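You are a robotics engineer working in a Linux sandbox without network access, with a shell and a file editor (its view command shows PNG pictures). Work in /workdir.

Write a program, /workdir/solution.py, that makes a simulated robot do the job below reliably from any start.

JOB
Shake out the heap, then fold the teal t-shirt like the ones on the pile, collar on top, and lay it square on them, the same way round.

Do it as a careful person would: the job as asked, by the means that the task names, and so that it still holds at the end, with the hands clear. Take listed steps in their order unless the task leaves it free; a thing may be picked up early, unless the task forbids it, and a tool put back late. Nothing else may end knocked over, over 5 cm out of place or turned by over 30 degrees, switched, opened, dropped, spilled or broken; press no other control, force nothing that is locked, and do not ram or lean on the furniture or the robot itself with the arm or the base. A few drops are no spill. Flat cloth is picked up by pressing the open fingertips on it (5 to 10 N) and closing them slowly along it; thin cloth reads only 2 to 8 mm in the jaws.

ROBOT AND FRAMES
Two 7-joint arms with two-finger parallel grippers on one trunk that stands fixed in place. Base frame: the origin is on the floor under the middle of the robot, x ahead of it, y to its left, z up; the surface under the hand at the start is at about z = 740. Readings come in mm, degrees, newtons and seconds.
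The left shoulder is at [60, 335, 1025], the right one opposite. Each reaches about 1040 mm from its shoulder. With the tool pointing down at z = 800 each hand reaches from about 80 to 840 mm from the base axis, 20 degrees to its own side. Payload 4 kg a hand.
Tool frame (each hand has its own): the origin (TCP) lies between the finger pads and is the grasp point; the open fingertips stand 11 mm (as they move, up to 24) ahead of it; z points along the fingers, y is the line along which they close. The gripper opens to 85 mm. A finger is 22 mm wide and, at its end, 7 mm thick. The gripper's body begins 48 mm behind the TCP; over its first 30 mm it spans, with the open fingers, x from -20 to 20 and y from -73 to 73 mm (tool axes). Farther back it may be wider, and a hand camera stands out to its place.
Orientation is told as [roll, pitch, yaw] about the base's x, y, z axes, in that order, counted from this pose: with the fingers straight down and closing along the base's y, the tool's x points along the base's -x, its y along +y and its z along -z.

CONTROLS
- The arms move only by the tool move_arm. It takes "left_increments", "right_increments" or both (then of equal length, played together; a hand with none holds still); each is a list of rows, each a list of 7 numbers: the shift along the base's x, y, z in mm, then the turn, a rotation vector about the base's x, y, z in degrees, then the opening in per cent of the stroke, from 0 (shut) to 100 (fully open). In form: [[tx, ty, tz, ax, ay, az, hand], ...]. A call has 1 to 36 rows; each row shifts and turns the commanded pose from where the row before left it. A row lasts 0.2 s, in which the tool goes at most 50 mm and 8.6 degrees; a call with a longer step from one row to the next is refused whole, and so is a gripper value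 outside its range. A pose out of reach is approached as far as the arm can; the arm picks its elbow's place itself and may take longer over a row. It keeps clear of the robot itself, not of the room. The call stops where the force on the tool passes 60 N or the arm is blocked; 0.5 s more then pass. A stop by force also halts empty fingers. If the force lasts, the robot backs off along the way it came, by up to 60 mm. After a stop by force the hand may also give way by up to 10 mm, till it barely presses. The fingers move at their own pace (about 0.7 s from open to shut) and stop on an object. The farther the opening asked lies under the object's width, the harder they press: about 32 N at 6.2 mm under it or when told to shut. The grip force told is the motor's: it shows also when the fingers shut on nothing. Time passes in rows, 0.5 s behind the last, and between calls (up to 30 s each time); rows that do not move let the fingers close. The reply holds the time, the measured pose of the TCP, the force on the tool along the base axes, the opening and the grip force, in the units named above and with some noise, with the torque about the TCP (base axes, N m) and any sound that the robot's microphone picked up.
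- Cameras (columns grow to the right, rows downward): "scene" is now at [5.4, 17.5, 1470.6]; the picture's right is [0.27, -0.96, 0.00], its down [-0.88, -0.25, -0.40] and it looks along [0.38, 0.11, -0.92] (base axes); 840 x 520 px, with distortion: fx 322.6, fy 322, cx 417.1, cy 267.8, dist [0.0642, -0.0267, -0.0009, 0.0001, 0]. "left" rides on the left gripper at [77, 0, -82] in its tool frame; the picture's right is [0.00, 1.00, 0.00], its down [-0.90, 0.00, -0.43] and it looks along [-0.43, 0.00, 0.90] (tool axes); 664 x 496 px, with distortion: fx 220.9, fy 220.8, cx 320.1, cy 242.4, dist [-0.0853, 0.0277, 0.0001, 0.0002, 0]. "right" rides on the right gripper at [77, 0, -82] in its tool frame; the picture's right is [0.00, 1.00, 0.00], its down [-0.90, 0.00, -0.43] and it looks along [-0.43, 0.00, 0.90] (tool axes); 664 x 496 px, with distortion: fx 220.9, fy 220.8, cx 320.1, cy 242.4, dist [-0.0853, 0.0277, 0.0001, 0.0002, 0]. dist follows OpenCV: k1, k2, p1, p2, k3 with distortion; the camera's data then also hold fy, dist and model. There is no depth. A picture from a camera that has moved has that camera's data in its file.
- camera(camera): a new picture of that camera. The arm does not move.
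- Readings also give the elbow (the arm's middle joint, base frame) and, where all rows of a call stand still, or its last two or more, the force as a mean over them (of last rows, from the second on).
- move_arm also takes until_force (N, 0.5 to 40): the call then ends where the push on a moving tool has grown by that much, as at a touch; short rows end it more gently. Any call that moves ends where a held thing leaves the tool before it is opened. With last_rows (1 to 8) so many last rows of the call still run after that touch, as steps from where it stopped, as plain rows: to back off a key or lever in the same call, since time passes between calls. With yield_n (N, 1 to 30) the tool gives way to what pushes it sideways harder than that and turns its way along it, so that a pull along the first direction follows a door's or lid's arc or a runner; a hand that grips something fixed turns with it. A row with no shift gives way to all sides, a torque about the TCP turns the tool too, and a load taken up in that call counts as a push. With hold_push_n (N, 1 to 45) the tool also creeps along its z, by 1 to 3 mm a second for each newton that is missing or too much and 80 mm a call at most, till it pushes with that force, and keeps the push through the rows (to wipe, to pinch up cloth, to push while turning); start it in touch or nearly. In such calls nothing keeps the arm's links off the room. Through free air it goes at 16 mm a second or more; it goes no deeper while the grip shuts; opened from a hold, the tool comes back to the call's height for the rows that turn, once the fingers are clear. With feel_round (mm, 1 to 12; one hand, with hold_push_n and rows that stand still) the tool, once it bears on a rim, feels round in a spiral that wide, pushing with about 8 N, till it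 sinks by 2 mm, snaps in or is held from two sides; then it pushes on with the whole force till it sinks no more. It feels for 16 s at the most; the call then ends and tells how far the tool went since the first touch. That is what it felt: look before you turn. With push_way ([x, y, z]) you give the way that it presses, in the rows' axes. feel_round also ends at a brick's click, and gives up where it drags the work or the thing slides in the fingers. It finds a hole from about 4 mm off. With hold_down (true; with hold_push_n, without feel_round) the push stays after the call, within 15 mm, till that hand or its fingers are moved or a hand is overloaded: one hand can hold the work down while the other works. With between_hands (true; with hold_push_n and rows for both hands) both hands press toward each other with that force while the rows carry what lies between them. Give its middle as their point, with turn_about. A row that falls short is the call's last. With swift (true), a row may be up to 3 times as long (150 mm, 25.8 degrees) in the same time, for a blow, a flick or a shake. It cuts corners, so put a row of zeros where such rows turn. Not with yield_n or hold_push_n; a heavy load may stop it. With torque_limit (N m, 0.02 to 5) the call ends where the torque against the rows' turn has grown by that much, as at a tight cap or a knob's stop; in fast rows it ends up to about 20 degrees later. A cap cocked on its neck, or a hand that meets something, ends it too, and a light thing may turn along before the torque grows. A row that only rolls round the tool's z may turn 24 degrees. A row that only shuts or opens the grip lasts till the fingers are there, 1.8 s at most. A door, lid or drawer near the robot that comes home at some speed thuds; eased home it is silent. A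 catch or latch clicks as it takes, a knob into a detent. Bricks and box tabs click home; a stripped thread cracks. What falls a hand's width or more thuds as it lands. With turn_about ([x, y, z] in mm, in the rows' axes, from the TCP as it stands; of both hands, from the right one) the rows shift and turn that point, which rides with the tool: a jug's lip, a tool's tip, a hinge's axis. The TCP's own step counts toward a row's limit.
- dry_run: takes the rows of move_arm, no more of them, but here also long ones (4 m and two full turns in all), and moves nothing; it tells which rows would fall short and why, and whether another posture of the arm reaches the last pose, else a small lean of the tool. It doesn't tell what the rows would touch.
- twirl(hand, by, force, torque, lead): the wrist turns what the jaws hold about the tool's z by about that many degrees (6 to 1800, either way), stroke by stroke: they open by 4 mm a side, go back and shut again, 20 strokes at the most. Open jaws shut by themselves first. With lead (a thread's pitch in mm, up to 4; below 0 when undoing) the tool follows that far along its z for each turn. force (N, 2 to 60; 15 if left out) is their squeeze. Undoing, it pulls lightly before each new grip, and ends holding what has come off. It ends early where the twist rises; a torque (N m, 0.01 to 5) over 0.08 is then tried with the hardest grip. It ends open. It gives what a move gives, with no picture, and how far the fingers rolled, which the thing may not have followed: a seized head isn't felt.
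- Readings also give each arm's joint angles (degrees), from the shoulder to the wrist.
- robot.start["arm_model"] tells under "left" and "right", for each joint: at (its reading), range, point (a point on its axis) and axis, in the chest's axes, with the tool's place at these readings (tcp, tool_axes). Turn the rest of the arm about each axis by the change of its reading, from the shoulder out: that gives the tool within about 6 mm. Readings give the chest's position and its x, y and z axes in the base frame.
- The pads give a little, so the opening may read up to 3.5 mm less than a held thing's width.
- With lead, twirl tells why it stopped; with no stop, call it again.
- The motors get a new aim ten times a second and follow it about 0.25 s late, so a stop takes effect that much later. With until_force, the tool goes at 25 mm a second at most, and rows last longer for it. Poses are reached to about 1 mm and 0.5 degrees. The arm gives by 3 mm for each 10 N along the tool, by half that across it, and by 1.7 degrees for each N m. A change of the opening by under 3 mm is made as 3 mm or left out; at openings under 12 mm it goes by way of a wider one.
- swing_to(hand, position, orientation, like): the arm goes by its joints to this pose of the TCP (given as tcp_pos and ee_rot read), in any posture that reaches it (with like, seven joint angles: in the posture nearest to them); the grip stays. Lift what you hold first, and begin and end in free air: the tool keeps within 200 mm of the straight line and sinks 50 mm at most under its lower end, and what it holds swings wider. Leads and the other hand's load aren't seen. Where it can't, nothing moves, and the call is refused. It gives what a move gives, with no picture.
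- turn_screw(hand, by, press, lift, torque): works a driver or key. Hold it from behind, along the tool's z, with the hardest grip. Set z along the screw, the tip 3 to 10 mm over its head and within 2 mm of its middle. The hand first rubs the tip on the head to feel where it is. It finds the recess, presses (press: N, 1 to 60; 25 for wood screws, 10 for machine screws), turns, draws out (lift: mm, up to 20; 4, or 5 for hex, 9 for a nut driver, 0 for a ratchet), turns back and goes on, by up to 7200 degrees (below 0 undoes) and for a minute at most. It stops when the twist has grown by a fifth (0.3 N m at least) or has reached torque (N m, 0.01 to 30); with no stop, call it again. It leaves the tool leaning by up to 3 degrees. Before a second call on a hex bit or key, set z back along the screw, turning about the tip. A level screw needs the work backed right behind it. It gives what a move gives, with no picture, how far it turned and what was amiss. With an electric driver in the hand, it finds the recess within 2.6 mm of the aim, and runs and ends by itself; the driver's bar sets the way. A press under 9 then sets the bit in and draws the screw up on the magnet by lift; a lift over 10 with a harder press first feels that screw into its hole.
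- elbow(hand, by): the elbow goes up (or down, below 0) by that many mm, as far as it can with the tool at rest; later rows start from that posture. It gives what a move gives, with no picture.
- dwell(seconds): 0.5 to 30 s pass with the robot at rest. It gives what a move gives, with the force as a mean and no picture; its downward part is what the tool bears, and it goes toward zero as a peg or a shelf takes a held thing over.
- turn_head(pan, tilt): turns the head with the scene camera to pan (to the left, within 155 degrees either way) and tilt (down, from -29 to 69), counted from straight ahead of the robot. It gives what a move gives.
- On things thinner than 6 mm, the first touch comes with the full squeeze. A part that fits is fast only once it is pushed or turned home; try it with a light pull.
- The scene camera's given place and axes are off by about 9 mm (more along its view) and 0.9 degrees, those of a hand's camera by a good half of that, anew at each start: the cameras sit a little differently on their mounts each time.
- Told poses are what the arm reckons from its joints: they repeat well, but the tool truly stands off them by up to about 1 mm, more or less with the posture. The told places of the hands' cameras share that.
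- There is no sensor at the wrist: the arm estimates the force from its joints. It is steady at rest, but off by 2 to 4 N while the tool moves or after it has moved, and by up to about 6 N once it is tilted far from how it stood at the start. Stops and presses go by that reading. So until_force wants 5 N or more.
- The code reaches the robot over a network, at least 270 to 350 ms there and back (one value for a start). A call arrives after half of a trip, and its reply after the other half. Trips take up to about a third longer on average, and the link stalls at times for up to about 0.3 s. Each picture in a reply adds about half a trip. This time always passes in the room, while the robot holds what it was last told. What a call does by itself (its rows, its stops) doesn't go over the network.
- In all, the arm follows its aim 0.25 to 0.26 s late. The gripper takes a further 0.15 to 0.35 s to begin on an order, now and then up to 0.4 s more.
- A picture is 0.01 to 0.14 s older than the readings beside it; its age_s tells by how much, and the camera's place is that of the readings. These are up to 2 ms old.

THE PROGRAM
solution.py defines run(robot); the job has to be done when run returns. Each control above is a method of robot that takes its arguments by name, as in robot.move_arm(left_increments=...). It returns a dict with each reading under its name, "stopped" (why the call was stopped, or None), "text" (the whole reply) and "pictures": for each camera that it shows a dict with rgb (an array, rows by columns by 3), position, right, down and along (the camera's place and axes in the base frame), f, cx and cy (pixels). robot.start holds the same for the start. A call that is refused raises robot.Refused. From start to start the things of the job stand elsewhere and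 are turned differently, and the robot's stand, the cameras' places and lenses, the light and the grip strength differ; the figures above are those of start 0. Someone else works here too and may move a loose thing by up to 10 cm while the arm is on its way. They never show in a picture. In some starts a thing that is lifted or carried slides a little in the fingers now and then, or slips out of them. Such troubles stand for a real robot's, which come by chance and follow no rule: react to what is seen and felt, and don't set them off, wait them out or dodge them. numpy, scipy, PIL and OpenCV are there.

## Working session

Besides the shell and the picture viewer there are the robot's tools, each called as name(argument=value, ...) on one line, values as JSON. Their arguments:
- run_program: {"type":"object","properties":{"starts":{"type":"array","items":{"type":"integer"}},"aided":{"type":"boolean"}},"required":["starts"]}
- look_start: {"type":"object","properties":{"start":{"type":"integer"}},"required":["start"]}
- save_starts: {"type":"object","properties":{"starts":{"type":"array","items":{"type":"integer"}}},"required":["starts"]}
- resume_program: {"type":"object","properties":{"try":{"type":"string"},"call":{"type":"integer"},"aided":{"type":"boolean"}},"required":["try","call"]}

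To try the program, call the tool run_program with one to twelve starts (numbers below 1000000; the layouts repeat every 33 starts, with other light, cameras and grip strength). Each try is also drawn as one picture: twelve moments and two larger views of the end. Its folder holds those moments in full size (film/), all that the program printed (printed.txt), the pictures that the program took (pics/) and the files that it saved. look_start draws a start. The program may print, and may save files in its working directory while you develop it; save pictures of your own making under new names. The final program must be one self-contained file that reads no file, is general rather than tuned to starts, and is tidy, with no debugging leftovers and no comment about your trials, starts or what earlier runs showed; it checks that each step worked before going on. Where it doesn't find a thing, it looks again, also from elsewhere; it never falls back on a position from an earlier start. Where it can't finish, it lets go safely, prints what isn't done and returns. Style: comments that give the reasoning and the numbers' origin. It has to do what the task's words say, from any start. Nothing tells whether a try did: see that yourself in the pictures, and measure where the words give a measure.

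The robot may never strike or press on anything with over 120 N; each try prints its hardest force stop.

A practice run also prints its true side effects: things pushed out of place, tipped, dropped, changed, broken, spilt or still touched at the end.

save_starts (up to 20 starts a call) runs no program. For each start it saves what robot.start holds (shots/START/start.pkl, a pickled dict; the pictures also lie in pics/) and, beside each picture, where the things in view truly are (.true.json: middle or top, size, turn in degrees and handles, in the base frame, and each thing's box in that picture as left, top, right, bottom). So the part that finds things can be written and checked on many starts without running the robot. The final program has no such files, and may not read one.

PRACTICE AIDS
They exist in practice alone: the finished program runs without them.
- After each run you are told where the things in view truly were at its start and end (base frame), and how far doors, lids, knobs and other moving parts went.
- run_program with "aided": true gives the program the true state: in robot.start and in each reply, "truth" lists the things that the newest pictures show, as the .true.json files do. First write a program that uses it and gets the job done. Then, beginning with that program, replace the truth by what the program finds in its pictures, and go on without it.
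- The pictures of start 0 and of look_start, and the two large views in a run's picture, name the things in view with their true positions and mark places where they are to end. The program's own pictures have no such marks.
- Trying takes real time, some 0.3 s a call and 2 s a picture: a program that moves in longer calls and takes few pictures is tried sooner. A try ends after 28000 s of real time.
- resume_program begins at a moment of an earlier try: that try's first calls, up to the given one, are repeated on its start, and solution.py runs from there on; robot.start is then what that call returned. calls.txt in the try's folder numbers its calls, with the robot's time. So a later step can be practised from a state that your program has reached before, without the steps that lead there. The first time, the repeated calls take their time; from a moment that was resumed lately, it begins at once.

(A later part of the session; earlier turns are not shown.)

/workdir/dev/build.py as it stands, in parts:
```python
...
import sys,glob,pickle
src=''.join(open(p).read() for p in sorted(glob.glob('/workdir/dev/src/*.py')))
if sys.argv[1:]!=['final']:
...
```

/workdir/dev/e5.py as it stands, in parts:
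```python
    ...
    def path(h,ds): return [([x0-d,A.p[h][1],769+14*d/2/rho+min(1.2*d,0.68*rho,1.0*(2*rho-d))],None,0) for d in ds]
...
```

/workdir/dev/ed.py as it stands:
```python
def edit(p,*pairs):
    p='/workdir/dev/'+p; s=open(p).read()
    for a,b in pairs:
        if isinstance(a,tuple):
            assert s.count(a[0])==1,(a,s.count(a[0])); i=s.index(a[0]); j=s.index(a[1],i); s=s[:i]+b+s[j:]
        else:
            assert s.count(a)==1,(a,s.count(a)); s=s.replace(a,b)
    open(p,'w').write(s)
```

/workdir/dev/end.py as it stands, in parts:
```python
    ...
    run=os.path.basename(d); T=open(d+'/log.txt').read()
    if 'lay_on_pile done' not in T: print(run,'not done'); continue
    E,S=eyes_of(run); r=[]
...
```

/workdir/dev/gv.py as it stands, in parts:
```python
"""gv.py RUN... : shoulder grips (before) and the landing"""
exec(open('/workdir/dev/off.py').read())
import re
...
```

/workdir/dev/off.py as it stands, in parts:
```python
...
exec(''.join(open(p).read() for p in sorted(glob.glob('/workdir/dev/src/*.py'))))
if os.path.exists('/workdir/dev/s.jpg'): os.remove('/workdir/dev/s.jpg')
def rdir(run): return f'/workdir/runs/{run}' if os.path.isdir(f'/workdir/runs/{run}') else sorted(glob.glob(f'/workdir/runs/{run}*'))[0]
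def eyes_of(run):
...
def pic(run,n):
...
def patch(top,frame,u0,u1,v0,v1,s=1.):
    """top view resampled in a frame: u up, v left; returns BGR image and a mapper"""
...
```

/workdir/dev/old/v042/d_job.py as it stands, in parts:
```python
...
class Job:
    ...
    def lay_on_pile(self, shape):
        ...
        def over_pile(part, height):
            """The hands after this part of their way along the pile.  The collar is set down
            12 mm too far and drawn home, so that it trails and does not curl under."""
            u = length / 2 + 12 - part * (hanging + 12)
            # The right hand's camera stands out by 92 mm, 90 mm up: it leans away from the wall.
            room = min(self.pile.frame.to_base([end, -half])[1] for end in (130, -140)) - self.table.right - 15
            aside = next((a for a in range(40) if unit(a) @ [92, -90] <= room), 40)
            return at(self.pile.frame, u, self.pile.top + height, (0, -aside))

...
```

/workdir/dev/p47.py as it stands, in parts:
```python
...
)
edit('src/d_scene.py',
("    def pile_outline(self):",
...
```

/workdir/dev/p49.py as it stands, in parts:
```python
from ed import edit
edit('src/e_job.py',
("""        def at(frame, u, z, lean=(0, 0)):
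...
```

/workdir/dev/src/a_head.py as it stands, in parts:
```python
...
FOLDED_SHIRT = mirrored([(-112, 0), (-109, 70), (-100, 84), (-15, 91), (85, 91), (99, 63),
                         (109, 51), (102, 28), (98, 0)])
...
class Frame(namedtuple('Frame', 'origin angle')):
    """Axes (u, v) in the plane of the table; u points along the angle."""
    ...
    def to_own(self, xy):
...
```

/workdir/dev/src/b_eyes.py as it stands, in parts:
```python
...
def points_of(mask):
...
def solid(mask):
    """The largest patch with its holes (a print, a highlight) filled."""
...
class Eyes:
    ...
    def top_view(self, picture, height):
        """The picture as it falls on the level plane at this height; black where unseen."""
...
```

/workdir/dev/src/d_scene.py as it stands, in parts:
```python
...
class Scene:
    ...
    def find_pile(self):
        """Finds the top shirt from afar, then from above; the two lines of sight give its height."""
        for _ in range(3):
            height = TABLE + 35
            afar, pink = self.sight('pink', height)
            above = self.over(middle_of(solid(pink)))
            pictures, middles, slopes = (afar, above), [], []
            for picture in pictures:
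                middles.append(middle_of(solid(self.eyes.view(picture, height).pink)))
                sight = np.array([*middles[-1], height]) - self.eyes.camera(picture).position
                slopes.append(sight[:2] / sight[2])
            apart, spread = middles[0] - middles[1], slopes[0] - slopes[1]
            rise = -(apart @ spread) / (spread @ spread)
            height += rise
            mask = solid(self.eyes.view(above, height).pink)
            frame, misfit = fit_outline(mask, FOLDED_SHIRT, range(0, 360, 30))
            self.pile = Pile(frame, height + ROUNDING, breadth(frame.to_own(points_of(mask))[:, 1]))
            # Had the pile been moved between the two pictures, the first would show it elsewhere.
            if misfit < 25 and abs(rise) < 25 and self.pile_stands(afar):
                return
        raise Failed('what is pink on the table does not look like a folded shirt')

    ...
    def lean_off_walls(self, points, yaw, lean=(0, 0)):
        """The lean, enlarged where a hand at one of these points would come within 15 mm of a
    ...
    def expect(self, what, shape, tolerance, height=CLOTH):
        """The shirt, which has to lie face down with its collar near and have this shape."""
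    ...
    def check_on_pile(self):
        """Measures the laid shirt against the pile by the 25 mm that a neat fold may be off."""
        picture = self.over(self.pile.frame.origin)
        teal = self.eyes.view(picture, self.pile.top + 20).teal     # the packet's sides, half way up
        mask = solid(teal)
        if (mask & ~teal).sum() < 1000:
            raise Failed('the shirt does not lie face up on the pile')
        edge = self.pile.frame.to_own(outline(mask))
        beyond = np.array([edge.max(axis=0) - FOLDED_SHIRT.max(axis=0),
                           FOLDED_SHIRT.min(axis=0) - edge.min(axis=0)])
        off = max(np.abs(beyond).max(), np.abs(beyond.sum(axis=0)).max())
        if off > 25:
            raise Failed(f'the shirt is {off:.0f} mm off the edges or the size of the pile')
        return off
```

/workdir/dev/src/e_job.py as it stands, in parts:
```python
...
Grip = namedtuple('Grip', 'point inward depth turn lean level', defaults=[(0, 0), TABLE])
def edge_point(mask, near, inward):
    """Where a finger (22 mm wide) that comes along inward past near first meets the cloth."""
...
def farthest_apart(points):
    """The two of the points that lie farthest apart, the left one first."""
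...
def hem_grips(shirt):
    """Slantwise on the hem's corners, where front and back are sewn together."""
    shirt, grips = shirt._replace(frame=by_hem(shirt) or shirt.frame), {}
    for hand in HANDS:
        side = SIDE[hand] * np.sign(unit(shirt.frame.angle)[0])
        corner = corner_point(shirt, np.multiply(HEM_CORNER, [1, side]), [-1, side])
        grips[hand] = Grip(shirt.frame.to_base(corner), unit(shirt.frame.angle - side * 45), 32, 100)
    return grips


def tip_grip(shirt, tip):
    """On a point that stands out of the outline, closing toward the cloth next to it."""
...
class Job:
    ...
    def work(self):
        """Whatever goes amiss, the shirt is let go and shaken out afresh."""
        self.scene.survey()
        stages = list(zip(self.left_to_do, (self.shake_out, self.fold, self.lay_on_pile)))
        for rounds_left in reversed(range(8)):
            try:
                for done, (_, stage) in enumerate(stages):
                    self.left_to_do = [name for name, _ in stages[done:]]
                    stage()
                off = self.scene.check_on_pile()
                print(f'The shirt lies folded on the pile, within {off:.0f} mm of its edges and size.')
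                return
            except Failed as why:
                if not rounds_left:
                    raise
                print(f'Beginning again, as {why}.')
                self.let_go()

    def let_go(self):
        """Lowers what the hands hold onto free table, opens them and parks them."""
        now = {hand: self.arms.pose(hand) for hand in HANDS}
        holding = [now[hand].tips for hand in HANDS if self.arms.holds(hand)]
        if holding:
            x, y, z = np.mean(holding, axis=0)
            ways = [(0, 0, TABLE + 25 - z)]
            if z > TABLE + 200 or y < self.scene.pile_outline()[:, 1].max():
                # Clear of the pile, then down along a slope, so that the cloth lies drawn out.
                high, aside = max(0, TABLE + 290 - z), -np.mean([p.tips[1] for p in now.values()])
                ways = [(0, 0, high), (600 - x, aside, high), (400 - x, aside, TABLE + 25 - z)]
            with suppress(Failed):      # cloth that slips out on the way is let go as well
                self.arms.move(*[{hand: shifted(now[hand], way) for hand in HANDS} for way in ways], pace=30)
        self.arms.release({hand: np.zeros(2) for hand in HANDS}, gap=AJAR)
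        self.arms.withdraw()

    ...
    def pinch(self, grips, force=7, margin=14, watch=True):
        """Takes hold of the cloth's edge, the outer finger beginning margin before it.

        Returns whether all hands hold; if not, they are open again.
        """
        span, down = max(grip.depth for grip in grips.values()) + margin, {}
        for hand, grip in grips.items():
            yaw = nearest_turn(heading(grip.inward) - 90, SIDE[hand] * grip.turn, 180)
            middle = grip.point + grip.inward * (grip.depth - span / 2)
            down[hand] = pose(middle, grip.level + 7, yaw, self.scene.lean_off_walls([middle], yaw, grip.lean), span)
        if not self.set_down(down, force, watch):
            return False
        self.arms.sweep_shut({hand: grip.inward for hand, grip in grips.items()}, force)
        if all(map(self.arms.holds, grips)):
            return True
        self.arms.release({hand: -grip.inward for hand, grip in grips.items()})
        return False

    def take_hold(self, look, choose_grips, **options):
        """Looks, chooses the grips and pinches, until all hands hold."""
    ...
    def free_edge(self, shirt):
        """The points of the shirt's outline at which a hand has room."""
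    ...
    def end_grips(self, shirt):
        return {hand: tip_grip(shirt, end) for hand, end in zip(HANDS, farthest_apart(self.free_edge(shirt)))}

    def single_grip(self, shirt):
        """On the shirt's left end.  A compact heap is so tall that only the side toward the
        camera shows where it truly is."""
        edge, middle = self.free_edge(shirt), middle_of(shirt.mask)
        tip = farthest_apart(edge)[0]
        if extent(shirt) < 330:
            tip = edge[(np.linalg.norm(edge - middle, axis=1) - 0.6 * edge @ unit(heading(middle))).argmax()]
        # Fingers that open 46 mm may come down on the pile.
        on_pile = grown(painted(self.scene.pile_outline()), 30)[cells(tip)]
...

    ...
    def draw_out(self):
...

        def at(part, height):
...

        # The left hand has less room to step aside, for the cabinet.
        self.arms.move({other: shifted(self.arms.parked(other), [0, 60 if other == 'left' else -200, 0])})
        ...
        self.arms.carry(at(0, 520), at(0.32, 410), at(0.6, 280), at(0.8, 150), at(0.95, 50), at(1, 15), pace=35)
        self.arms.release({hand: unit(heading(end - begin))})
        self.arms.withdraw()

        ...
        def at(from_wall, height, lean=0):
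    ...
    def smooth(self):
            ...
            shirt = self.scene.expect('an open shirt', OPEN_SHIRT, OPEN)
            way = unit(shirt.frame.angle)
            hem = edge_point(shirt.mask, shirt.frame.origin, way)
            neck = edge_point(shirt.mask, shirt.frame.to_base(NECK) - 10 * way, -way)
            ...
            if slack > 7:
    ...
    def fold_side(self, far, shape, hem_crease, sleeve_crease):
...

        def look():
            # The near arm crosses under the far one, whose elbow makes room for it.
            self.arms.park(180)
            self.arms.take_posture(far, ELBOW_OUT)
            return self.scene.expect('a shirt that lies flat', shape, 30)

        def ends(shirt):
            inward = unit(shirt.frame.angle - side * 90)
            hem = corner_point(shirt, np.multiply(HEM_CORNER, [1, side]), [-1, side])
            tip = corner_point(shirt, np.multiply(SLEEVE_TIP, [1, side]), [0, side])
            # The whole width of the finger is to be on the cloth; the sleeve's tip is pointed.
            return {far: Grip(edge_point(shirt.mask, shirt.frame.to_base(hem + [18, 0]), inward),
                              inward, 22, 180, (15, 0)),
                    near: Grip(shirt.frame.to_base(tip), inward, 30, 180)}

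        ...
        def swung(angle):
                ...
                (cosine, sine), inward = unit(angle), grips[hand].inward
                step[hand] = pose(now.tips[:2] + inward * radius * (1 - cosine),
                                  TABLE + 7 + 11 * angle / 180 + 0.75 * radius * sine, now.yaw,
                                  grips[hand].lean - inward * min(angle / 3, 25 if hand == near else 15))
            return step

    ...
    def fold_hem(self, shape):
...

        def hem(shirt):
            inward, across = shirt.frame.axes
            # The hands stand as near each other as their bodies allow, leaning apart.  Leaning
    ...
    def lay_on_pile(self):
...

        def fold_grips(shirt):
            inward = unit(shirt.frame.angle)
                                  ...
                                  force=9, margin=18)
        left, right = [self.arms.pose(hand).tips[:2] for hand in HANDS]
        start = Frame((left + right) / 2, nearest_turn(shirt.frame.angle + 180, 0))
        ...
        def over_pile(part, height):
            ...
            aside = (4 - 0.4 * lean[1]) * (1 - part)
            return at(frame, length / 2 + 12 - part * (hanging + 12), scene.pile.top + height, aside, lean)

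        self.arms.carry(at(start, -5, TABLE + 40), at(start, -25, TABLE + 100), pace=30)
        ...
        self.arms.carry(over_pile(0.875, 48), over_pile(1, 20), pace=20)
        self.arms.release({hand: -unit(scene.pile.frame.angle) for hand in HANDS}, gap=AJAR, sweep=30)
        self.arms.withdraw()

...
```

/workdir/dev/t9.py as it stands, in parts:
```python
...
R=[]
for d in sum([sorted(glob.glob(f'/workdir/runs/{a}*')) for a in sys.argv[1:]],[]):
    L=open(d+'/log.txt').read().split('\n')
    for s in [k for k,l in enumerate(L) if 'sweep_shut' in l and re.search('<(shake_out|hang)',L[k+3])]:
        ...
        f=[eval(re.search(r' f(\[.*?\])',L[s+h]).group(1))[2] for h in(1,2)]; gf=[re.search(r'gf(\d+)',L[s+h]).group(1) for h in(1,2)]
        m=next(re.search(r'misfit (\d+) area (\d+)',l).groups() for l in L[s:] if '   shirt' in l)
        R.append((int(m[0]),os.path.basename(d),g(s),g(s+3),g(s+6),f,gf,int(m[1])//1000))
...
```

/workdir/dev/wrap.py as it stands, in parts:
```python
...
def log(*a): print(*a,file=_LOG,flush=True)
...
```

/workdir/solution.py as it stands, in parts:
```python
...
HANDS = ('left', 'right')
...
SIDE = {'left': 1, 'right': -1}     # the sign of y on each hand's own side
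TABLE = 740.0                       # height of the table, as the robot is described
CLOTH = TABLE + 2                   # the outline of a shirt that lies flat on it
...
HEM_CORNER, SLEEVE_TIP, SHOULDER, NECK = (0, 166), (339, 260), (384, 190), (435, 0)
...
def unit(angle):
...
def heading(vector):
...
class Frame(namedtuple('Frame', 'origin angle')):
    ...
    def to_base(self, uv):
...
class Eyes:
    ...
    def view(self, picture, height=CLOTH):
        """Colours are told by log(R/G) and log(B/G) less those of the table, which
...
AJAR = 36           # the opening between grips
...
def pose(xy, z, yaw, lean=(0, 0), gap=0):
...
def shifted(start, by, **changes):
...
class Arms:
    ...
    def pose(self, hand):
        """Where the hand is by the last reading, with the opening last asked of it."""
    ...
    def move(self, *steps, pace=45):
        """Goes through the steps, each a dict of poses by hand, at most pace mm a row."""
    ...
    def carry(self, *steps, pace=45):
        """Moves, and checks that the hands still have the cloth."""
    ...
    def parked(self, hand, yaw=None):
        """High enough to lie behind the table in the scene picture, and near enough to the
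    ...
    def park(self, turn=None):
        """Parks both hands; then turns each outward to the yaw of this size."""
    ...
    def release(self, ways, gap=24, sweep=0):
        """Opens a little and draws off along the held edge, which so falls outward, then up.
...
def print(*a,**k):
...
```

```bash
cd /workdir/dev; cat > /tmp/e.py <<'EOF'
import sys; sys.path.insert(0,'/workdir/dev')
from ed import edit
edit('src/d_scene.py',
 ("Finds the top shirt from afar, then from above; the two lines of sight give its height.","Finds the top shirt from afar and from above; the two lines of sight give its height."),
 ("        teal = self.eyes.view(picture, self.pile.top + 20).teal     # the packet's sides, half way up",
  "        teal = self.eyes.view(picture, self.pile.top + 20).teal     # half way up the packet"))
edit('src/e_job.py',
 ("""        grips[hand] = Grip(shirt.frame.to_base(corner), unit(shirt.frame.angle - side * 45), 32, 100)
""","""        inward = unit(shirt.frame.angle - side * 45)
        grips[hand] = Grip(shirt.frame.to_base(corner), inward, 32, 100)
"""),
 (("        for rounds_left in reversed(range(8)):","    def let_go"),
"""        blocked_before = False
        for rounds_left in reversed(range(8)):
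            try:
                for done, (_, stage) in enumerate(stages):
                    self.left_to_do = [name for name, _ in stages[done:]]
                    stage()
                off = self.scene.check_on_pile()
                print(f'The shirt lies folded on the pile, within {off:.0f} mm of edges and size.')
                return
            except (Failed, Blocked) as why:
                if not rounds_left or (blocked_before and isinstance(why, Blocked)):
                    raise
                blocked_before |= isinstance(why, Blocked)
                print(f'Beginning again, as {why}.')
                self.let_go()

"""),
 ("""            with suppress(Failed):      # cloth that slips out on the way is let go as well
                self.arms.move(*[{hand: shifted(now[hand], way) for hand in HANDS} for way in ways], pace=30)
""","""            steps = [{hand: shifted(now[hand], way) for hand in HANDS} for way in ways]
            with suppress(Failed):      # cloth that slips out on the way is let go as well
                self.arms.move(*steps, pace=30)
"""),
 ("""            down[hand] = pose(middle, grip.level + 7, yaw, self.scene.lean_off_walls([middle], yaw, grip.lean), span)
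""","""            lean = self.scene.lean_off_walls([middle], yaw, grip.lean)
            down[hand] = pose(middle, grip.level + 7, yaw, lean, span)
"""),
 ("""        return {hand: tip_grip(shirt, end) for hand, end in zip(HANDS, farthest_apart(self.free_edge(shirt)))}
""","""        ends = farthest_apart(self.free_edge(shirt))
        return {hand: tip_grip(shirt, end) for hand, end in zip(HANDS, ends)}
"""),
 ("""            tip = edge[(np.linalg.norm(edge - middle, axis=1) - 0.6 * edge @ unit(heading(middle))).argmax()]
""","""            away = edge @ unit(heading(middle))
            tip = edge[(np.linalg.norm(edge - middle, axis=1) - 0.6 * away).argmax()]
"""),
 (("        # The left hand has less room to step aside","        self.arms.release({hand: unit(heading(end - begin))})"),
"""        # The left hand has less room to step aside, for the cabinet; the right one may first
        # have to lift the shirt over the pile.
        aside, up = (-200, 60) if hand == 'left' else (60, 260)
        self.arms.move({other: shifted(self.arms.parked(other), [0, aside, 0])})
        self.arms.carry({hand: shifted(self.arms.pose(hand), [0, 0, up])}, pace=30)
        self.arms.carry(at(0.25, 570), at(0.2, 540), at(0.25, 570), at(0, 560))
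        self.arms.carry(at(0, 520), at(0.32, 410), at(0.6, 280), at(0.8, 150), at(0.95, 50),
                        at(1, 15), pace=35)
"""),
 ("""                step[hand] = pose(now.tips[:2] + inward * radius * (1 - cosine),
                                  TABLE + 7 + 11 * angle / 180 + 0.75 * radius * sine, now.yaw,
                                  grips[hand].lean - inward * min(angle / 3, 25 if hand == near else 15))
""","""                tipped = min(angle / 3, 25 if hand == near else 15)
                step[hand] = pose(now.tips[:2] + inward * radius * (1 - cosine),
                                  TABLE + 7 + 11 * angle / 180 + 0.75 * radius * sine, now.yaw,
                                  grips[hand].lean - inward * tipped)
"""),
 (("        def hem(shirt):\n            inward, across","        way = unit(shirt.frame.angle)\n        neck = edge_point(shirt.mask, shirt.frame.to_base(NECK), -way)"),
"""        def look():
            return self.scene.expect('a strip', shape, 25, CLOTH + 4)

        def hem(shirt):
            inward, across = shirt.frame.axes
            # The hands stand as near each other as their bodies allow, leaning apart.  Leaning
            # ahead keeps the outer finger on the table while the inner one is on the cloth.
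            near = {hand: shirt.frame.to_base([0, -SIDE[hand] * 56]) for hand in HANDS}
            return {hand: Grip(edge_point(shirt.mask, near[hand], inward), inward, depth, 270,
                               6 * SIDE[hand] * across + 8 * inward, TABLE + 3) for hand in HANDS}

        self.arms.park(270)
        shirt, grips = self.take_hold(look, hem, force=9, margin=16)
"""),
 (("        def fold_grips(shirt):","        left, right = [self.arms.pose"),
"""        def look():
            return scene.expect('a packet', shape, 25, CLOTH + 8)

        def fold_grips(shirt):
            inward = unit(shirt.frame.angle)
            near = {hand: shirt.frame.to_base([fold, -SIDE[hand] * 62]) for hand in HANDS}
            edges = {hand: edge_point(shirt.mask, near[hand], inward) for hand in HANDS}
            # Grips on a line square to the packet let it hang straight.
            middle = (edges['left'] + edges['right']) / 2
            return {hand: Grip(edge + inward * ((middle - edge) @ inward), inward, 34, 270,
                               5 * inward) for hand, edge in edges.items()}

        shirt, _ = self.take_hold(look, fold_grips, force=9, margin=18)
"""),
 ("""            return at(frame, length / 2 + 12 - part * (hanging + 12), scene.pile.top + height, aside, lean)
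""","""            u = length / 2 + 12 - part * (hanging + 12)
            return at(frame, u, scene.pile.top + height, aside, lean)
"""),
 ("""        self.arms.release({hand: -unit(scene.pile.frame.angle) for hand in HANDS}, gap=AJAR, sweep=30)
""","""        nearer = -unit(scene.pile.frame.angle)
        self.arms.release({hand: nearer for hand in HANDS}, gap=AJAR, sweep=30)
"""))
EOF
python3 /tmp/e.py; awk 'length>100{print FILENAME": "FNR": "$0}' src/*.py; python3 build.py final; python3 -m pyflakes ../solution.py 2>&1 | head; python3 build.py
```

```text
python3.13: No module named pyflakes
```

run_program(starts=[2000,2001,2002,2003,2004,2005,2006,2007,2008,2009,2010,2011])

```text
start 2000: the program ran to its end; ended at 316 s after 171 calls; force stops 0; side effects: none; picture: runs/054_start2000/film.png
truly, at the start (base frame, mm): teal t-shirt middle [487.0, 12.0, 742.0], its own corners (two of the hem, then the upper outer ends) [[256.0, 179.0, 742.0], [255.0, -154.0, 742.0], [601.0, -241.0, 743.0], [602.0, 264.0, 743.0]], the middle of its top edge [690.0, 12.0, 742.0], 100% lying open; folded pink t-shirt middle [457.0, -395.0, 771.0], turned -109.0 degrees; folded yellow t-shirt middle [452.0, -400.0, 750.0], turned -112.0 degrees
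truly, at the end (base frame, mm): teal t-shirt middle [446.0, -396.0, 795.0], its own corners (two of the hem, then the upper outer ends) [[537.0, -382.0, 786.0], [530.0, -464.0, 786.0], [510.0, -365.0, 800.0], [459.0, -455.0, 799.0]], the middle of its top edge [547.0, -447.0, 783.0], 29% lying open; folded pink t-shirt middle [457.0, -395.0, 771.0], turned -109.0 degrees; folded yellow t-shirt middle [452.0, -400.0, 750.0], turned -112.0 degrees
The shirt lies folded on the pile, within 19 mm of edges and size.

start 2001: the program ran to its end; ended at 308 s after 171 calls; force stops 0; side effects: none; picture: runs/054_start2001/film.png
truly, at the start (base frame, mm): teal t-shirt middle [447.0, 44.0, 742.0], its own corners (two of the hem, then the upper outer ends) [[211.0, 204.0, 742.0], [220.0, -129.0, 742.0], [569.0, -205.0, 743.0], [555.0, 299.0, 743.0]], the middle of its top edge [650.0, 50.0, 742.0], 100% lying open; folded pink t-shirt middle [507.0, -414.0, 771.0], turned -96.0 degrees; folded yellow t-shirt middle [505.0, -428.0, 750.0], turned -98.0 degrees
truly, at the end (base frame, mm): teal t-shirt middle [496.0, -416.0, 796.0], its own corners (two of the hem, then the upper outer ends) [[581.0, -416.0, 788.0], [586.0, -465.0, 786.0], [548.0, -359.0, 792.0], [527.0, -466.0, 803.0]], the middle of its top edge [610.0, -432.0, 783.0], 27% lying open; folded pink t-shirt middle [507.0, -414.0, 771.0], turned -96.0 degrees; folded yellow t-shirt middle [505.0, -428.0, 750.0], turned -98.0 degrees
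The shirt lies folded on the pile, within 12 mm of edges and size.

start 2002: the program ran to its end; ended at 621 s after 331 calls; force stops 0; side effects: none; picture: runs/054_start2002/film.png
truly, at the start (base frame, mm): teal t-shirt middle [500.0, 3.0, 742.0], its own corners (two of the hem, then the upper outer ends) [[291.0, 197.0, 742.0], [250.0, -133.0, 742.0], [583.0, -261.0, 743.0], [645.0, 239.0, 743.0]], the middle of its top edge [701.0, -22.0, 742.0], 100% lying open; folded pink t-shirt middle [423.0, -429.0, 771.0], turned -85.0 degrees; folded yellow t-shirt middle [425.0, -435.0, 750.0], turned -88.0 degrees
truly, at the end (base frame, mm): teal t-shirt middle [472.0, 7.0, 747.0], its own corners (two of the hem, then the upper outer ends) [[354.0, 234.0, 743.0], [557.0, 50.0, 744.0], [356.0, -227.0, 748.0], [655.0, 139.0, 743.0]], the middle of its top edge [585.0, -114.0, 742.0], 65% lying open; folded pink t-shirt middle [423.0, -430.0, 771.0], turned -85.0 degrees; folded yellow t-shirt middle [425.0, -435.0, 750.0], turned -88.0 degrees
Beginning again, as the shirt is 26 mm off the edges or the size of the pile.
practice limit on calls reached

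start 2003: the program ran to its end; ended at 651 s after 331 calls; force stops 0; side effects: kid tee is still touched; picture: runs/054_start2003/film.png
truly, at the start (base frame, mm): teal t-shirt middle [503.0, 7.0, 742.0], its own corners (two of the hem, then the upper outer ends) [[259.0, 155.0, 742.0], [286.0, -177.0, 742.0], [638.0, -235.0, 743.0], [597.0, 268.0, 743.0]], the middle of its top edge [705.0, 24.0, 742.0], 100% lying open; folded pink t-shirt middle [377.0, -377.0, 771.0], turned -76.0 degrees; folded yellow t-shirt middle [379.0, -379.0, 750.0], turned -79.0 degrees
truly, at the end (base frame, mm): teal t-shirt middle [402.0, 18.0, 753.0], its own corners (two of the hem, then the upper outer ends) [[361.0, 246.0, 745.0], [426.0, 176.0, 765.0], [442.0, -165.0, 741.0], [406.0, 123.0, 741.0]], the middle of its top edge [335.0, -114.0, 742.0], 34% lying open; folded pink t-shirt middle [377.0, -377.0, 771.0], turned -76.0 degrees; folded yellow t-shirt middle [379.0, -379.0, 750.0], turned -79.0 degrees
Beginning again, as the shirt is 31 mm off the edges or the size of the pile.
The shirt was moved or the fingers missed it; looking again.
practice limit on calls reached

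start 2004: the program ran to its end; ended at 632 s after 331 calls; force stops 0; side effects: none; picture: runs/054_start2004/film.png
truly, at the start (base frame, mm): teal t-shirt middle [488.0, 9.0, 742.0], its own corners (two of the hem, then the upper outer ends) [[286.0, 210.0, 742.0], [233.0, -118.0, 742.0], [561.0, -258.0, 743.0], [642.0, 240.0, 743.0]], the middle of its top edge [688.0, -23.0, 742.0], 100% lying open; folded pink t-shirt middle [497.0, -398.0, 771.0], turned -99.0 degrees; folded yellow t-shirt middle [494.0, -412.0, 750.0], turned -101.0 degrees
truly, at the end (base frame, mm): teal t-shirt middle [494.0, 91.0, 752.0], its own corners (two of the hem, then the upper outer ends) [[445.0, -64.0, 754.0], [497.0, -29.0, 748.0], [576.0, 249.0, 752.0], [644.0, 131.0, 751.0]], the middle of its top edge [527.0, 261.0, 771.0], 40% lying open; folded pink t-shirt middle [497.0, -398.0, 771.0], turned -99.0 degrees; folded yellow t-shirt middle [494.0, -412.0, 750.0], turned -101.0 degrees
Beginning again, as the shirt is 27 mm off the edges or the size of the pile.
practice limit on calls reached

start 2005: the program ran to its end; ended at 632 s after 331 calls; force stops 0; side effects: none; picture: runs/054_start2005/film.png
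truly, at the start (base frame, mm): teal t-shirt middle [527.0, -58.0, 742.0], its own corners (two of the hem, then the upper outer ends) [[360.0, 173.0, 742.0], [255.0, -143.0, 742.0], [555.0, -333.0, 742.0], [715.0, 145.0, 743.0]], the middle of its top edge [719.0, -122.0, 742.0], 100% lying open; folded pink t-shirt middle [504.0, -513.0, 771.0], turned -80.0 degrees; folded yellow t-shirt middle [507.0, -515.0, 750.0], turned -82.0 degrees
truly, at the end (base frame, mm): teal t-shirt middle [534.0, 83.0, 758.0], its own corners (two of the hem, then the upper outer ends) [[516.0, 11.0, 742.0], [414.0, -95.0, 743.0], [576.0, 167.0, 775.0], [627.0, 145.0, 741.0]], the middle of its top edge [620.0, 233.0, 751.0], 37% lying open; folded pink t-shirt middle [505.0, -513.0, 771.0], turned -80.0 degrees; potato middle [400.0, 620.0, 1076.0], turned 8.0 degrees
Beginning again, as the shirt is 26 mm off the edges or the size of the pile.
practice limit on calls reached

start 2006: the program ran to its end; ended at 336 s after 187 calls; force stops 0; side effects: none; picture: runs/054_start2006/film.png
truly, at the start (base frame, mm): teal t-shirt middle [482.0, 41.0, 742.0], its own corners (two of the hem, then the upper outer ends) [[283.0, 245.0, 742.0], [225.0, -83.0, 742.0], [552.0, -227.0, 743.0], [638.0, 270.0, 743.0]], the middle of its top edge [682.0, 6.0, 742.0], 100% lying open; folded pink t-shirt middle [478.0, -386.0, 771.0], turned -93.0 degrees; folded yellow t-shirt middle [476.0, -397.0, 750.0], turned -95.0 degrees
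truly, at the end (base frame, mm): teal t-shirt middle [470.0, -390.0, 793.0], its own corners (two of the hem, then the upper outer ends) [[550.0, -332.0, 788.0], [560.0, -433.0, 787.0], [516.0, -333.0, 796.0], [517.0, -446.0, 802.0]], the middle of its top edge [589.0, -420.0, 782.0], 30% lying open; folded pink t-shirt middle [478.0, -386.0, 771.0], turned -93.0 degrees; folded yellow t-shirt middle [476.0, -397.0, 750.0], turned -95.0 degrees
The shirt lies folded on the pile, within 20 mm of edges and size.

start 2007: the program ran to its end; ended at 316 s after 172 calls; force stops 0; side effects: none; picture: runs/054_start2007/film.png
truly, at the start (base frame, mm): teal t-shirt middle [472.0, 108.0, 742.0], its own corners (two of the hem, then the upper outer ends) [[221.0, 242.0, 742.0], [265.0, -88.0, 742.0], [619.0, -127.0, 743.0], [552.0, 373.0, 743.0]], the middle of its top edge [673.0, 135.0, 742.0], 100% lying open; folded pink t-shirt middle [513.0, -355.0, 771.0], turned -100.0 degrees; folded yellow t-shirt middle [510.0, -368.0, 750.0], turned -102.0 degrees
truly, at the end (base frame, mm): teal t-shirt middle [509.0, -353.0, 794.0], its own corners (two of the hem, then the upper outer ends) [[596.0, -330.0, 788.0], [601.0, -406.0, 786.0], [561.0, -308.0, 795.0], [539.0, -409.0, 801.0]], the middle of its top edge [619.0, -368.0, 783.0], 27% lying open; folded pink t-shirt middle [513.0, -355.0, 771.0], turned -100.0 degrees; folded yellow t-shirt middle [510.0, -368.0, 750.0], turned -102.0 degrees
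The shirt lies folded on the pile, within 8 mm of edges and size.

start 2008: the program ran to its end; ended at 324 s after 186 calls; force stops 0; side effects: none; picture: runs/054_start2008/film.png
truly, at the start (base frame, mm): teal t-shirt middle [499.0, -7.0, 742.0], its own corners (two of the hem, then the upper outer ends) [[239.0, 109.0, 742.0], [306.0, -217.0, 742.0], [662.0, -231.0, 743.0], [560.0, 263.0, 743.0]], the middle of its top edge [698.0, 34.0, 742.0], 100% lying open; folded pink t-shirt middle [390.0, -417.0, 771.0], turned -84.0 degrees; folded yellow t-shirt middle [392.0, -422.0, 750.0], turned -87.0 degrees
truly, at the end (base frame, mm): teal t-shirt middle [382.0, -418.0, 794.0], its own corners (two of the hem, then the upper outer ends) [[456.0, -368.0, 785.0], [458.0, -446.0, 789.0], [423.0, -356.0, 801.0], [434.0, -466.0, 806.0]], the middle of its top edge [504.0, -412.0, 783.0], 28% lying open; folded pink t-shirt middle [390.0, -417.0, 771.0], turned -84.0 degrees; folded yellow t-shirt middle [392.0, -422.0, 750.0], turned -87.0 degrees
The shirt lies folded on the pile, within 13 mm of edges and size.

start 2009: the program ran to its end; ended at 337 s after 189 calls; force stops 0; side effects: none; picture: runs/054_start2009/film.png
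truly, at the start (base frame, mm): teal t-shirt middle [497.0, 72.0, 742.0], its own corners (two of the hem, then the upper outer ends) [[304.0, 282.0, 742.0], [237.0, -44.0, 742.0], [559.0, -197.0, 743.0], [657.0, 297.0, 741.0]], the middle of its top edge [696.0, 32.0, 742.0], 100% lying open; folded pink t-shirt middle [515.0, -367.0, 771.0], turned -82.0 degrees; folded yellow t-shirt middle [517.0, -371.0, 750.0], turned -84.0 degrees
truly, at the end (base frame, mm): teal t-shirt middle [507.0, -370.0, 794.0], its own corners (two of the hem, then the upper outer ends) [[599.0, -292.0, 787.0], [608.0, -397.0, 787.0], [546.0, -312.0, 793.0], [554.0, -421.0, 800.0]], the middle of its top edge [616.0, -356.0, 783.0], 28% lying open; folded pink t-shirt middle [515.0, -367.0, 771.0], turned -82.0 degrees; folded yellow t-shirt middle [517.0, -371.0, 750.0], turned -84.0 degrees
The shirt lies folded on the pile, within 17 mm of edges and size.

start 2010: the program ran to its end; ended at 337 s after 188 calls; force stops 0; side effects: none; picture: runs/054_start2010/film.png
truly, at the start (base frame, mm): teal t-shirt middle [491.0, 48.0, 742.0], its own corners (two of the hem, then the upper outer ends) [[281.0, 241.0, 742.0], [242.0, -90.0, 742.0], [575.0, -216.0, 743.0], [634.0, 285.0, 743.0]], the middle of its top edge [693.0, 24.0, 742.0], 100% lying open; folded pink t-shirt middle [377.0, -336.0, 771.0], turned -93.0 degrees; folded yellow t-shirt middle [375.0, -348.0, 750.0], turned -96.0 degrees
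truly, at the end (base frame, mm): teal t-shirt middle [367.0, -334.0, 794.0], its own corners (two of the hem, then the upper outer ends) [[447.0, -308.0, 793.0], [457.0, -358.0, 789.0], [399.0, -274.0, 798.0], [399.0, -380.0, 795.0]], the middle of its top edge [485.0, -335.0, 783.0], 29% lying open; folded pink t-shirt middle [377.0, -336.0, 771.0], turned -93.0 degrees; folded yellow t-shirt middle [375.0, -348.0, 750.0], turned -96.0 degrees
The shirt lies folded on the pile, within 20 mm of edges and size.

start 2011: the program ran to its end; ended at 293 s after 172 calls; force stops 0; side effects: none; picture: runs/054_start2011/film.png
truly, at the start (base frame, mm): teal t-shirt middle [462.0, -52.0, 742.0], its own corners (two of the hem, then the upper outer ends) [[228.0, 111.0, 742.0], [233.0, -222.0, 742.0], [580.0, -303.0, 743.0], [573.0, 202.0, 743.0]], the middle of its top edge [665.0, -49.0, 742.0], 100% lying open; folded pink t-shirt middle [445.0, -491.0, 771.0], turned -89.0 degrees; folded yellow t-shirt middle [444.0, -499.0, 750.0], turned -92.0 degrees
truly, at the end (base frame, mm): teal t-shirt middle [434.0, -493.0, 794.0], its own corners (two of the hem, then the upper outer ends) [[507.0, -457.0, 793.0], [528.0, -546.0, 786.0], [486.0, -444.0, 801.0], [473.0, -536.0, 801.0]], the middle of its top edge [551.0, -488.0, 783.0], 29% lying open; folded pink t-shirt middle [445.0, -491.0, 771.0], turned -89.0 degrees; folded yellow t-shirt middle [444.0, -499.0, 750.0], turned -92.0 degrees
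The shirt lies folded on the pile, within 15 mm of edges and size.
```

```bash
cd /workdir/dev; cat off.py; cat > end1.py <<'EOF'
"""end1.py RUNGLOB... : first check picture from the right camera"""
exec(open('/workdir/dev/off.py').read())
import re
ims=[]
for d in sum([sorted(glob.glob(f'/workdir/runs/{a}*')) for a in sys.argv[1:]],[]):
    run=os.path.basename(d); T=open(d+'/log.txt').read()
    m=re.search(r'#(\d+) .*camera take<over<check_on_pile',T)
    if not m: print(run,'not done'); continue
    E,S=eyes_of(run); r=[]
    F=Frame(np.array(S['pile'][0]),S['pile'][1])
    rights=sorted(glob.glob(f'{d}/pics/*_right.png'))
    nb=len(re.findall(r'camera .* right',T[:m.start()]))
    rights=[p for p in rights if os.path.basename(p)[:3]!='000']
    P=pic(run,os.path.basename(rights[nb])[:3])
    t=E.view(P,S['pile'][2]+20).teal; k=solid(t); uv=F.to_own(points_of(k)); (cx,cy),(a,b),tt=cv2.minAreaRect(uv.astype('f4'))
    if tt>45: a,b,tt=b,a,tt-90
    print(f'{run:16s} u {uv[:,0].min():.0f}..{uv[:,0].max():.0f} v {uv[:,1].min():.0f}..{uv[:,1].max():.0f} rect {a:.0f}x{b:.0f} turn {tt:.1f} fill {k.sum()/a/b:.2f}', re.findall(r'misfit (\d+)',T[:m.start()]))
    im,mp=patch(E.top_view(P,798),F,-150,150,-150,150,1.3); cv2.polylines(im,[mp(FOLDED_SHIRT)],True,(0,0,255),1)
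    im=(255*(im/255.)**.75).astype('u1'); cv2.putText(im,run,(5,16),0,.55,(0,0,255),2); ims.append(im)
n=min(4,len(ims))
while len(ims)%n: ims.append(ims[0]*0)
cv2.imwrite('/workdir/dev/s.jpg',np.vstack([np.hstack(ims[i:i+n]) for i in range(0,len(ims),n)]),[1,88])
EOF
python3 end1.py 054
```

```text
import pickle,json,glob,time,sys,os
exec(''.join(open(p).read() for p in sorted(glob.glob('/workdir/dev/src/*.py'))))
if os.path.exists('/workdir/dev/s.jpg'): os.remove('/workdir/dev/s.jpg')
def rdir(run): return f'/workdir/runs/{run}' if os.path.isdir(f'/workdir/runs/{run}') else sorted(glob.glob(f'/workdir/runs/{run}*'))[0]
def eyes_of(run):
    S=pickle.load(open(rdir(run)+'/state.pkl','rb')); E=Eyes(None); E.error={k:np.array(v) for k,v in S['error'].items()}; E.tint=S['tint']; return E,S
def pic(run,n):
    p=glob.glob(f'{rdir(run)}/pics/{int(n):03d}_*.png')[0]; c=json.load(open(p[:-4]+'.json')); c['rgb']=cv2.cvtColor(cv2.imread(p),cv2.COLOR_BGR2RGB); c['name']=p[:-4].split('_')[-1]; return c
def patch(top,frame,u0,u1,v0,v1,s=1.):
    """top view resampled in a frame: u up, v left; returns BGR image and a mapper"""
    U,V=np.meshgrid(np.arange(u1,u0,-s),np.arange(v1,v0,-s),indexing='ij'); P=frame.to_base(np.stack([U,V],-1))-CORNER
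    im=cv2.remap(top,P[...,0].astype('f4'),P[...,1].astype('f4'),cv2.INTER_CUBIC)
    return np.ascontiguousarray(np.clip(im[...,::-1],0,255).astype('u1')),(lambda uv:np.round(np.c_[(v1-np.array(uv)[:,1])/s,(u1-np.array(uv)[:,0])/s]).astype(np.int32))
054_start2000    u -119..117 v -104..97 rect 236x199 turn -4.7 fill 0.87 ['2', '2', '9', '8', '5', '5', '6', '7']
054_start2001    u -118..115 v -97..87 rect 231x182 turn -1.5 fill 0.92 ['2', '2', '10', '10', '7', '7', '6', '9']
054_start2002    u -121..117 v -109..100 rect 233x208 turn -3.7 fill 0.86 ['2', '2', '8', '8', '5', '5', '4', '7']
054_start2003    u -119..115 v -102..111 rect 230x214 turn -2.0 fill 0.84 ['2', '2', '9', '9', '5', '5', '4', '9']
054_start2004    u -119..121 v -118..83 rect 230x200 turn -10.2 fill 0.88 ['3', '3', '7', '7', '5', '5', '4', '10']
054_start2005    u -129..118 v -96..94 rect 246x191 turn 0.7 fill 0.86 ['2', '2', '9', '9', '6', '7', '7', '10']
054_start2006    u -116..118 v -103..99 rect 234x201 turn -3.1 fill 0.88 ['2', '2', '13', '13', '9', '6', '5', '6', '7']
054_start2007    u -114..115 v -93..96 rect 226x189 turn 4.0 fill 0.92 ['2', '2', '9', '9', '6', '5', '5', '10']
054_start2008    u -114..121 v -93..91 rect 234x184 turn -0.5 fill 0.92 ['3', '3', '11', '11', '10', '8', '5', '5', '10']
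054_start2009    u -114..109 v -97..102 rect 223x199 turn 1.1 fill 0.86 ['4', '4', '10', '10', '10', '8', '6', '6', '9']
054_start2010    u -121..120 v -94..97 rect 233x185 turn 4.5 fill 0.94 ['3', '3', '16', '16', '8', '7', '6', '6', '10']
054_start2011    u -121..115 v -99..97 rect 235x196 turn 0.6 fill 0.87 ['3', '3', '7', '7', '5', '5', '4', '6']
```

View /workdir/dev/s.jpg

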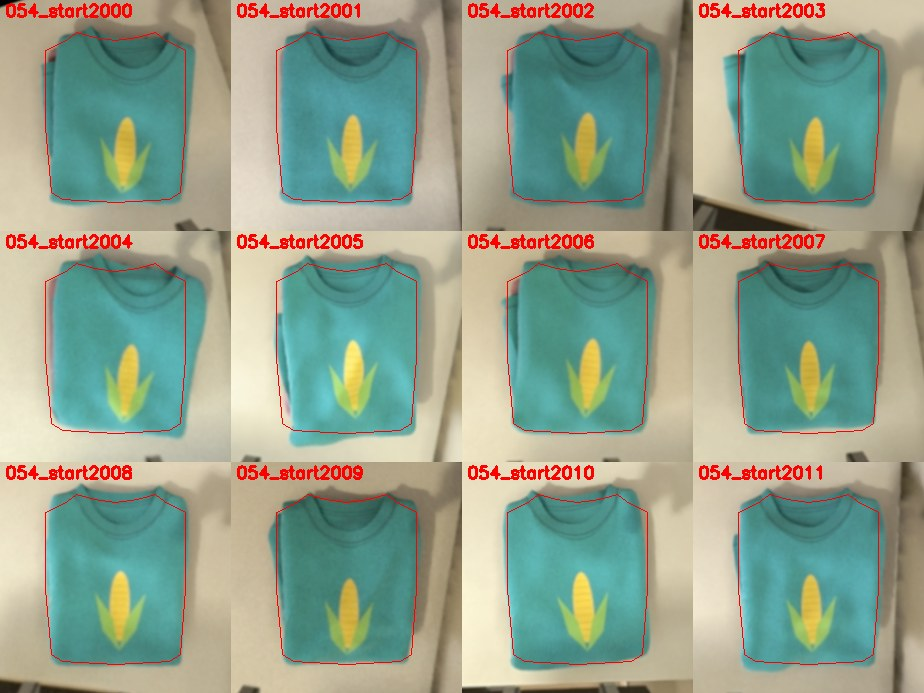

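```bash
cd /workdir/dev; ls ../runs | sed 's/_.*//' | uniq -c | tr '\n' ' '; echo; python3 end1.py 042; diff <(sed -n '/def fold(self)/,$p' old/v042/e_job.py) <(sed -n '/def fold(self)/,$p' old/v053/e_job.py)
```

```text
      1 002       1 004       1 005       1 006       2 007       1 008       1 009       1 010       1 011       1 012       1 013       1 014       4 018       3 019       4 020       4 021       1 022       1 023       2 024       2 025       1 026       4 027       4 028       4 029       3 030       3 031       1 032       1 033       4 034       1 035       1 036       1 037       4 038       1 039       1 040      12 041      12 042       4 043       4 044       4 045       4 046       4 047       4 048       6 049       4 050       4 051       8 052       6 053      12 054 
042_start1004 not done
042_start1005 not done
042_start1006 not done
042_start1007 not done
042_start1009 not done
042_start1010 not done
042_start1011 not done
042_start1012 not done
042_start1013 not done
042_start1014 not done
042_start1016 not done
042_start1017 not done
0a1,151
>     def fold(self):
>         # The side folds open by a few millimetres when the packet is lifted.
>         half = self.scene.pile.width / 2 - 4
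>         # The sleeve's seam makes a wide bend that takes up more cloth; the second one, lying
>         # over the first, opens more.
>         self.fold_side('left', OPEN_SHIRT, half + 1, half + 14)
>         self.fold_side('right', folded_outline(low=-half), half + 1, half + 7)
>         self.fold_hem(folded_outline(-half, half))
> 
>     def fold_side(self, far, shape, hem_crease, sleeve_crease):
>         """Folds one side in, about a line this far from the middle at the hem and at the sleeve.
>         The hand of that side takes the hem's corner, the other the sleeve."""
>         near = OTHER[far]
>         side = -SIDE[far]       # with the collar near, v runs to the robot's right
> 
>         def look():
>             # The near arm crosses under the far one, whose elbow makes room for it.
>             self.arms.park(180)
>             self.arms.take_posture(far, ELBOW_OUT)
>             return self.scene.expect('a shirt that lies flat', shape, 30)
> 
>         def ends(shirt):
>             inward = unit(shirt.frame.angle - side * 90)
>             hem = corner_point(shirt, np.multiply(HEM_CORNER, [1, side]), [-1, side])
>             tip = corner_point(shirt, np.multiply(SLEEVE_TIP, [1, side]), [0, side])
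>             # The whole width of the finger is to be on the cloth; the sleeve's tip is pointed.
>             return {far: Grip(edge_point(shirt.mask, shirt.frame.to_base(hem + [18, 0]), inward),
>                               inward, 22, 180, (15, 0)),
>                     near: Grip(shirt.frame.to_base(tip), inward, 30, 180)}
> 
>         shirt, grips = self.take_hold(look, ends)
>         crease = {far: hem_crease, near: sleeve_crease}
>         held = {hand: self.arms.pose(hand) for hand in grips}
> 
>         def swung(angle):
>             """On an ellipse, so that the flap stays slack and does not lift the rest.  The fingers
>             tip toward the crease, as the flap hangs from them."""
>             step = {}
>             for hand, now in held.items():
>                 radius = side * shirt.frame.to_own(now.tips[:2])[1] - crease[hand]
>                 (cosine, sine), inward = unit(angle), grips[hand].inward
>                 step[hand] = pose(now.tips[:2] + inward * radius * (1 - cosine),
>                                   TABLE + 7 + 11 * angle / 180 + 0.75 * radius * sine, now.yaw,
>                                   grips[hand].lean - inward * min(angle / 3, 25 if hand == near else 15))
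>             return step
> 
>         self.arms.carry(*map(swung, range(15, 91, 15)))
>         self.arms.carry(*map(swung, range(105, 181, 15)))
>         self.arms.release({hand: grip.inward for hand, grip in grips.items()})
>         self.arms.withdraw()
> 
>     def fold_hem(self, shape):
>         """Folds the hem up to just short of the neck, where it stays hidden."""
>         depth = 38      # the hem's four layers need a deep grip
> 
>         def hem(shirt):
>             inward, across = shirt.frame.axes
>             # The hands stand as near each other as their bodies allow, leaning apart.  Leaning
>             # ahead keeps the outer finger on the table while the inner one is on the cloth.
>             return {hand: Grip(edge_point(shirt.mask, shirt.frame.to_base([0, -SIDE[hand] * 56]), inward),
>                                inward, depth, 270, 6 * SIDE[hand] * across + 8 * inward, TABLE + 3)
>                     for hand in HANDS}
> 
>         self.arms.park(270)
>         shirt, grips = self.take_hold(lambda: self.scene.expect('a strip', shape, 25, CLOTH + 4), hem,
>                                       force=9, margin=16)
>         way = unit(shirt.frame.angle)
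>         neck = edge_point(shirt.mask, shirt.frame.to_base(NECK), -way)
>         held = {hand: self.arms.pose(hand) for hand in HANDS}
>         # The hem lands past the fingers by the grip's depth; 11 mm short of the neck, it makes
>         # the packet as long as those on the pile.
>         length = (neck - (held['left'].tips + held['right'].tips)[:2] / 2) @ way - depth - 11
> 
>         def swung(part):
>             """Low enough for the strip to stay slack; it ends above the folded sleeves."""
>             gone = part * length
>             height = 7 + 21 * part + min(1.2 * gone, 0.34 * length, length - gone)
>             return {hand: pose(now.tips[:2] + way * gone, TABLE + height, now.yaw, grips[hand].lean)
>                     for hand, now in held.items()}
> 
>         self.arms.carry(*map(swung, (0.05, 0.285, 0.5)), pace=30)
>         self.arms.carry(*map(swung, (0.66, 1)), pace=30)
>         self.arms.release({hand: way for hand in HANDS}, sweep=45)
>         self.arms.withdraw()
> 
>     # -------------------------------------------------------------- laying on the pile
> 
>     def lay_on_pile(self):
>         """Lifts the packet by its fold, which holds all its layers, and draws it onto the pile."""
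>         scene, fold = self.scene, NECK[0] / 2
>         shape = folded_outline(-scene.pile.width / 2, scene.pile.width / 2, fold)
> 
>         def fold_grips(shirt):
>             inward = unit(shirt.frame.angle)
>             edges = {hand: edge_point(shirt.mask, shirt.frame.to_base([fold, -SIDE[hand] * 62]), inward)
>                      for hand in HANDS}
>             # Grips on a line square to the packet let it hang straight.
>             middle = (edges['left'] + edges['right']) / 2
>             return {hand: Grip(edge + inward * ((middle - edge) @ inward), inward, 34, 270, 5 * inward)
>                     for hand, edge in edges.items()}
> 
>         shirt, _ = self.take_hold(lambda: scene.expect('a packet', shape, 25, CLOTH + 8), fold_grips,
>                                   force=9, margin=18)
>         left, right = [self.arms.pose(hand).tips[:2] for hand in HANDS]
>         start = Frame((left + right) / 2, nearest_turn(shirt.frame.angle + 180, 0))
>         half = np.linalg.norm(left - right) / 2
>         along = start.to_own(points_of(shirt.mask))[:, 0]
>         hanging, length = -along.min(), np.ptp(along)
> 
>         def at(frame, u, z, v=0, lean=(0, 0)):
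>             return {hand: pose(frame.to_base([u, v + SIDE[hand] * half]), z,
>                                frame.angle + SIDE[hand] * 270, lean) for hand in HANDS}
> 
>         def over_pile(part, height):
>             """The hands after this part of their way along the pile.  The collar is set down
>             12 mm too far and drawn home, so that it trails and does not curl under."""
>             frame = scene.pile.frame
>             lean = scene.lean_off_walls(frame.to_base([[130, -half], [-140, -half]]), yaw=-270)
>             # The collar hangs aside the way the fingers point: by 4 mm as the left hand leans
>             # to reach so far, and by 0.4 mm more for each degree that both lean to the wall.
>             aside = (4 - 0.4 * lean[1]) * (1 - part)
>             return at(frame, length / 2 + 12 - part * (hanging + 12), scene.pile.top + height, aside, lean)
> 
>         self.arms.carry(at(start, -5, TABLE + 40), at(start, -25, TABLE + 100), pace=30)
>         self.arms.carry(at(start, -70, TABLE + 190), pace=30)
>         for _ in range(4):
>             # Once with the whole pile in view, and again at the last moment.
>             self.arms.carry(at(start, -70, TABLE + 290), pace=30)
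>             scene.pile_stands(scene.eyes.take('scene'))
>             self.arms.carry(over_pile(-0.05, hanging + 50), over_pile(-0.05, hanging + 20), pace=35)
>             if scene.pile_stands(scene.eyes.take('scene')):
>                 break
>         else:
>             raise Failed('the pile does not stay in one place')
>         # On an arc that keeps the packet just taut; it is 20 mm thick at the fold.
>         self.arms.carry(over_pile(0.1, hanging - 16), over_pile(0.525, 0.6 * hanging), pace=20)
>         self.arms.carry(over_pile(0.875, 48), over_pile(1, 20), pace=20)
>         self.arms.release({hand: -unit(scene.pile.frame.angle) for hand in HANDS}, gap=AJAR, sweep=30)
>         self.arms.withdraw()
> 
> 
> def run(robot):
>     job = Job(robot)
>     try:
>         job.work()
>     except (Failed, Blocked, robot.Refused) as why:
>         print(f'Not done: {", ".join(job.left_to_do)}; {why}.')
>         try:
>             job.let_go()
>         except (Failed, Blocked, robot.Refused):
>             job.arms.open_in_place()Traceback (most recent call last):
  File "/workdir/dev/end1.py", line 21, in <module>
    while len(ims)%n: ims.append(ims[0]*0)
          ~~~~~~~~^~
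ZeroDivisionError: integer modulo by zero
sed: can't read old/v042/e_job.py: No such file or directory
```

View /workdir/dev/s.jpg

```text
The path /workdir/dev/s.jpg does not exist. Please provide a valid path.
```

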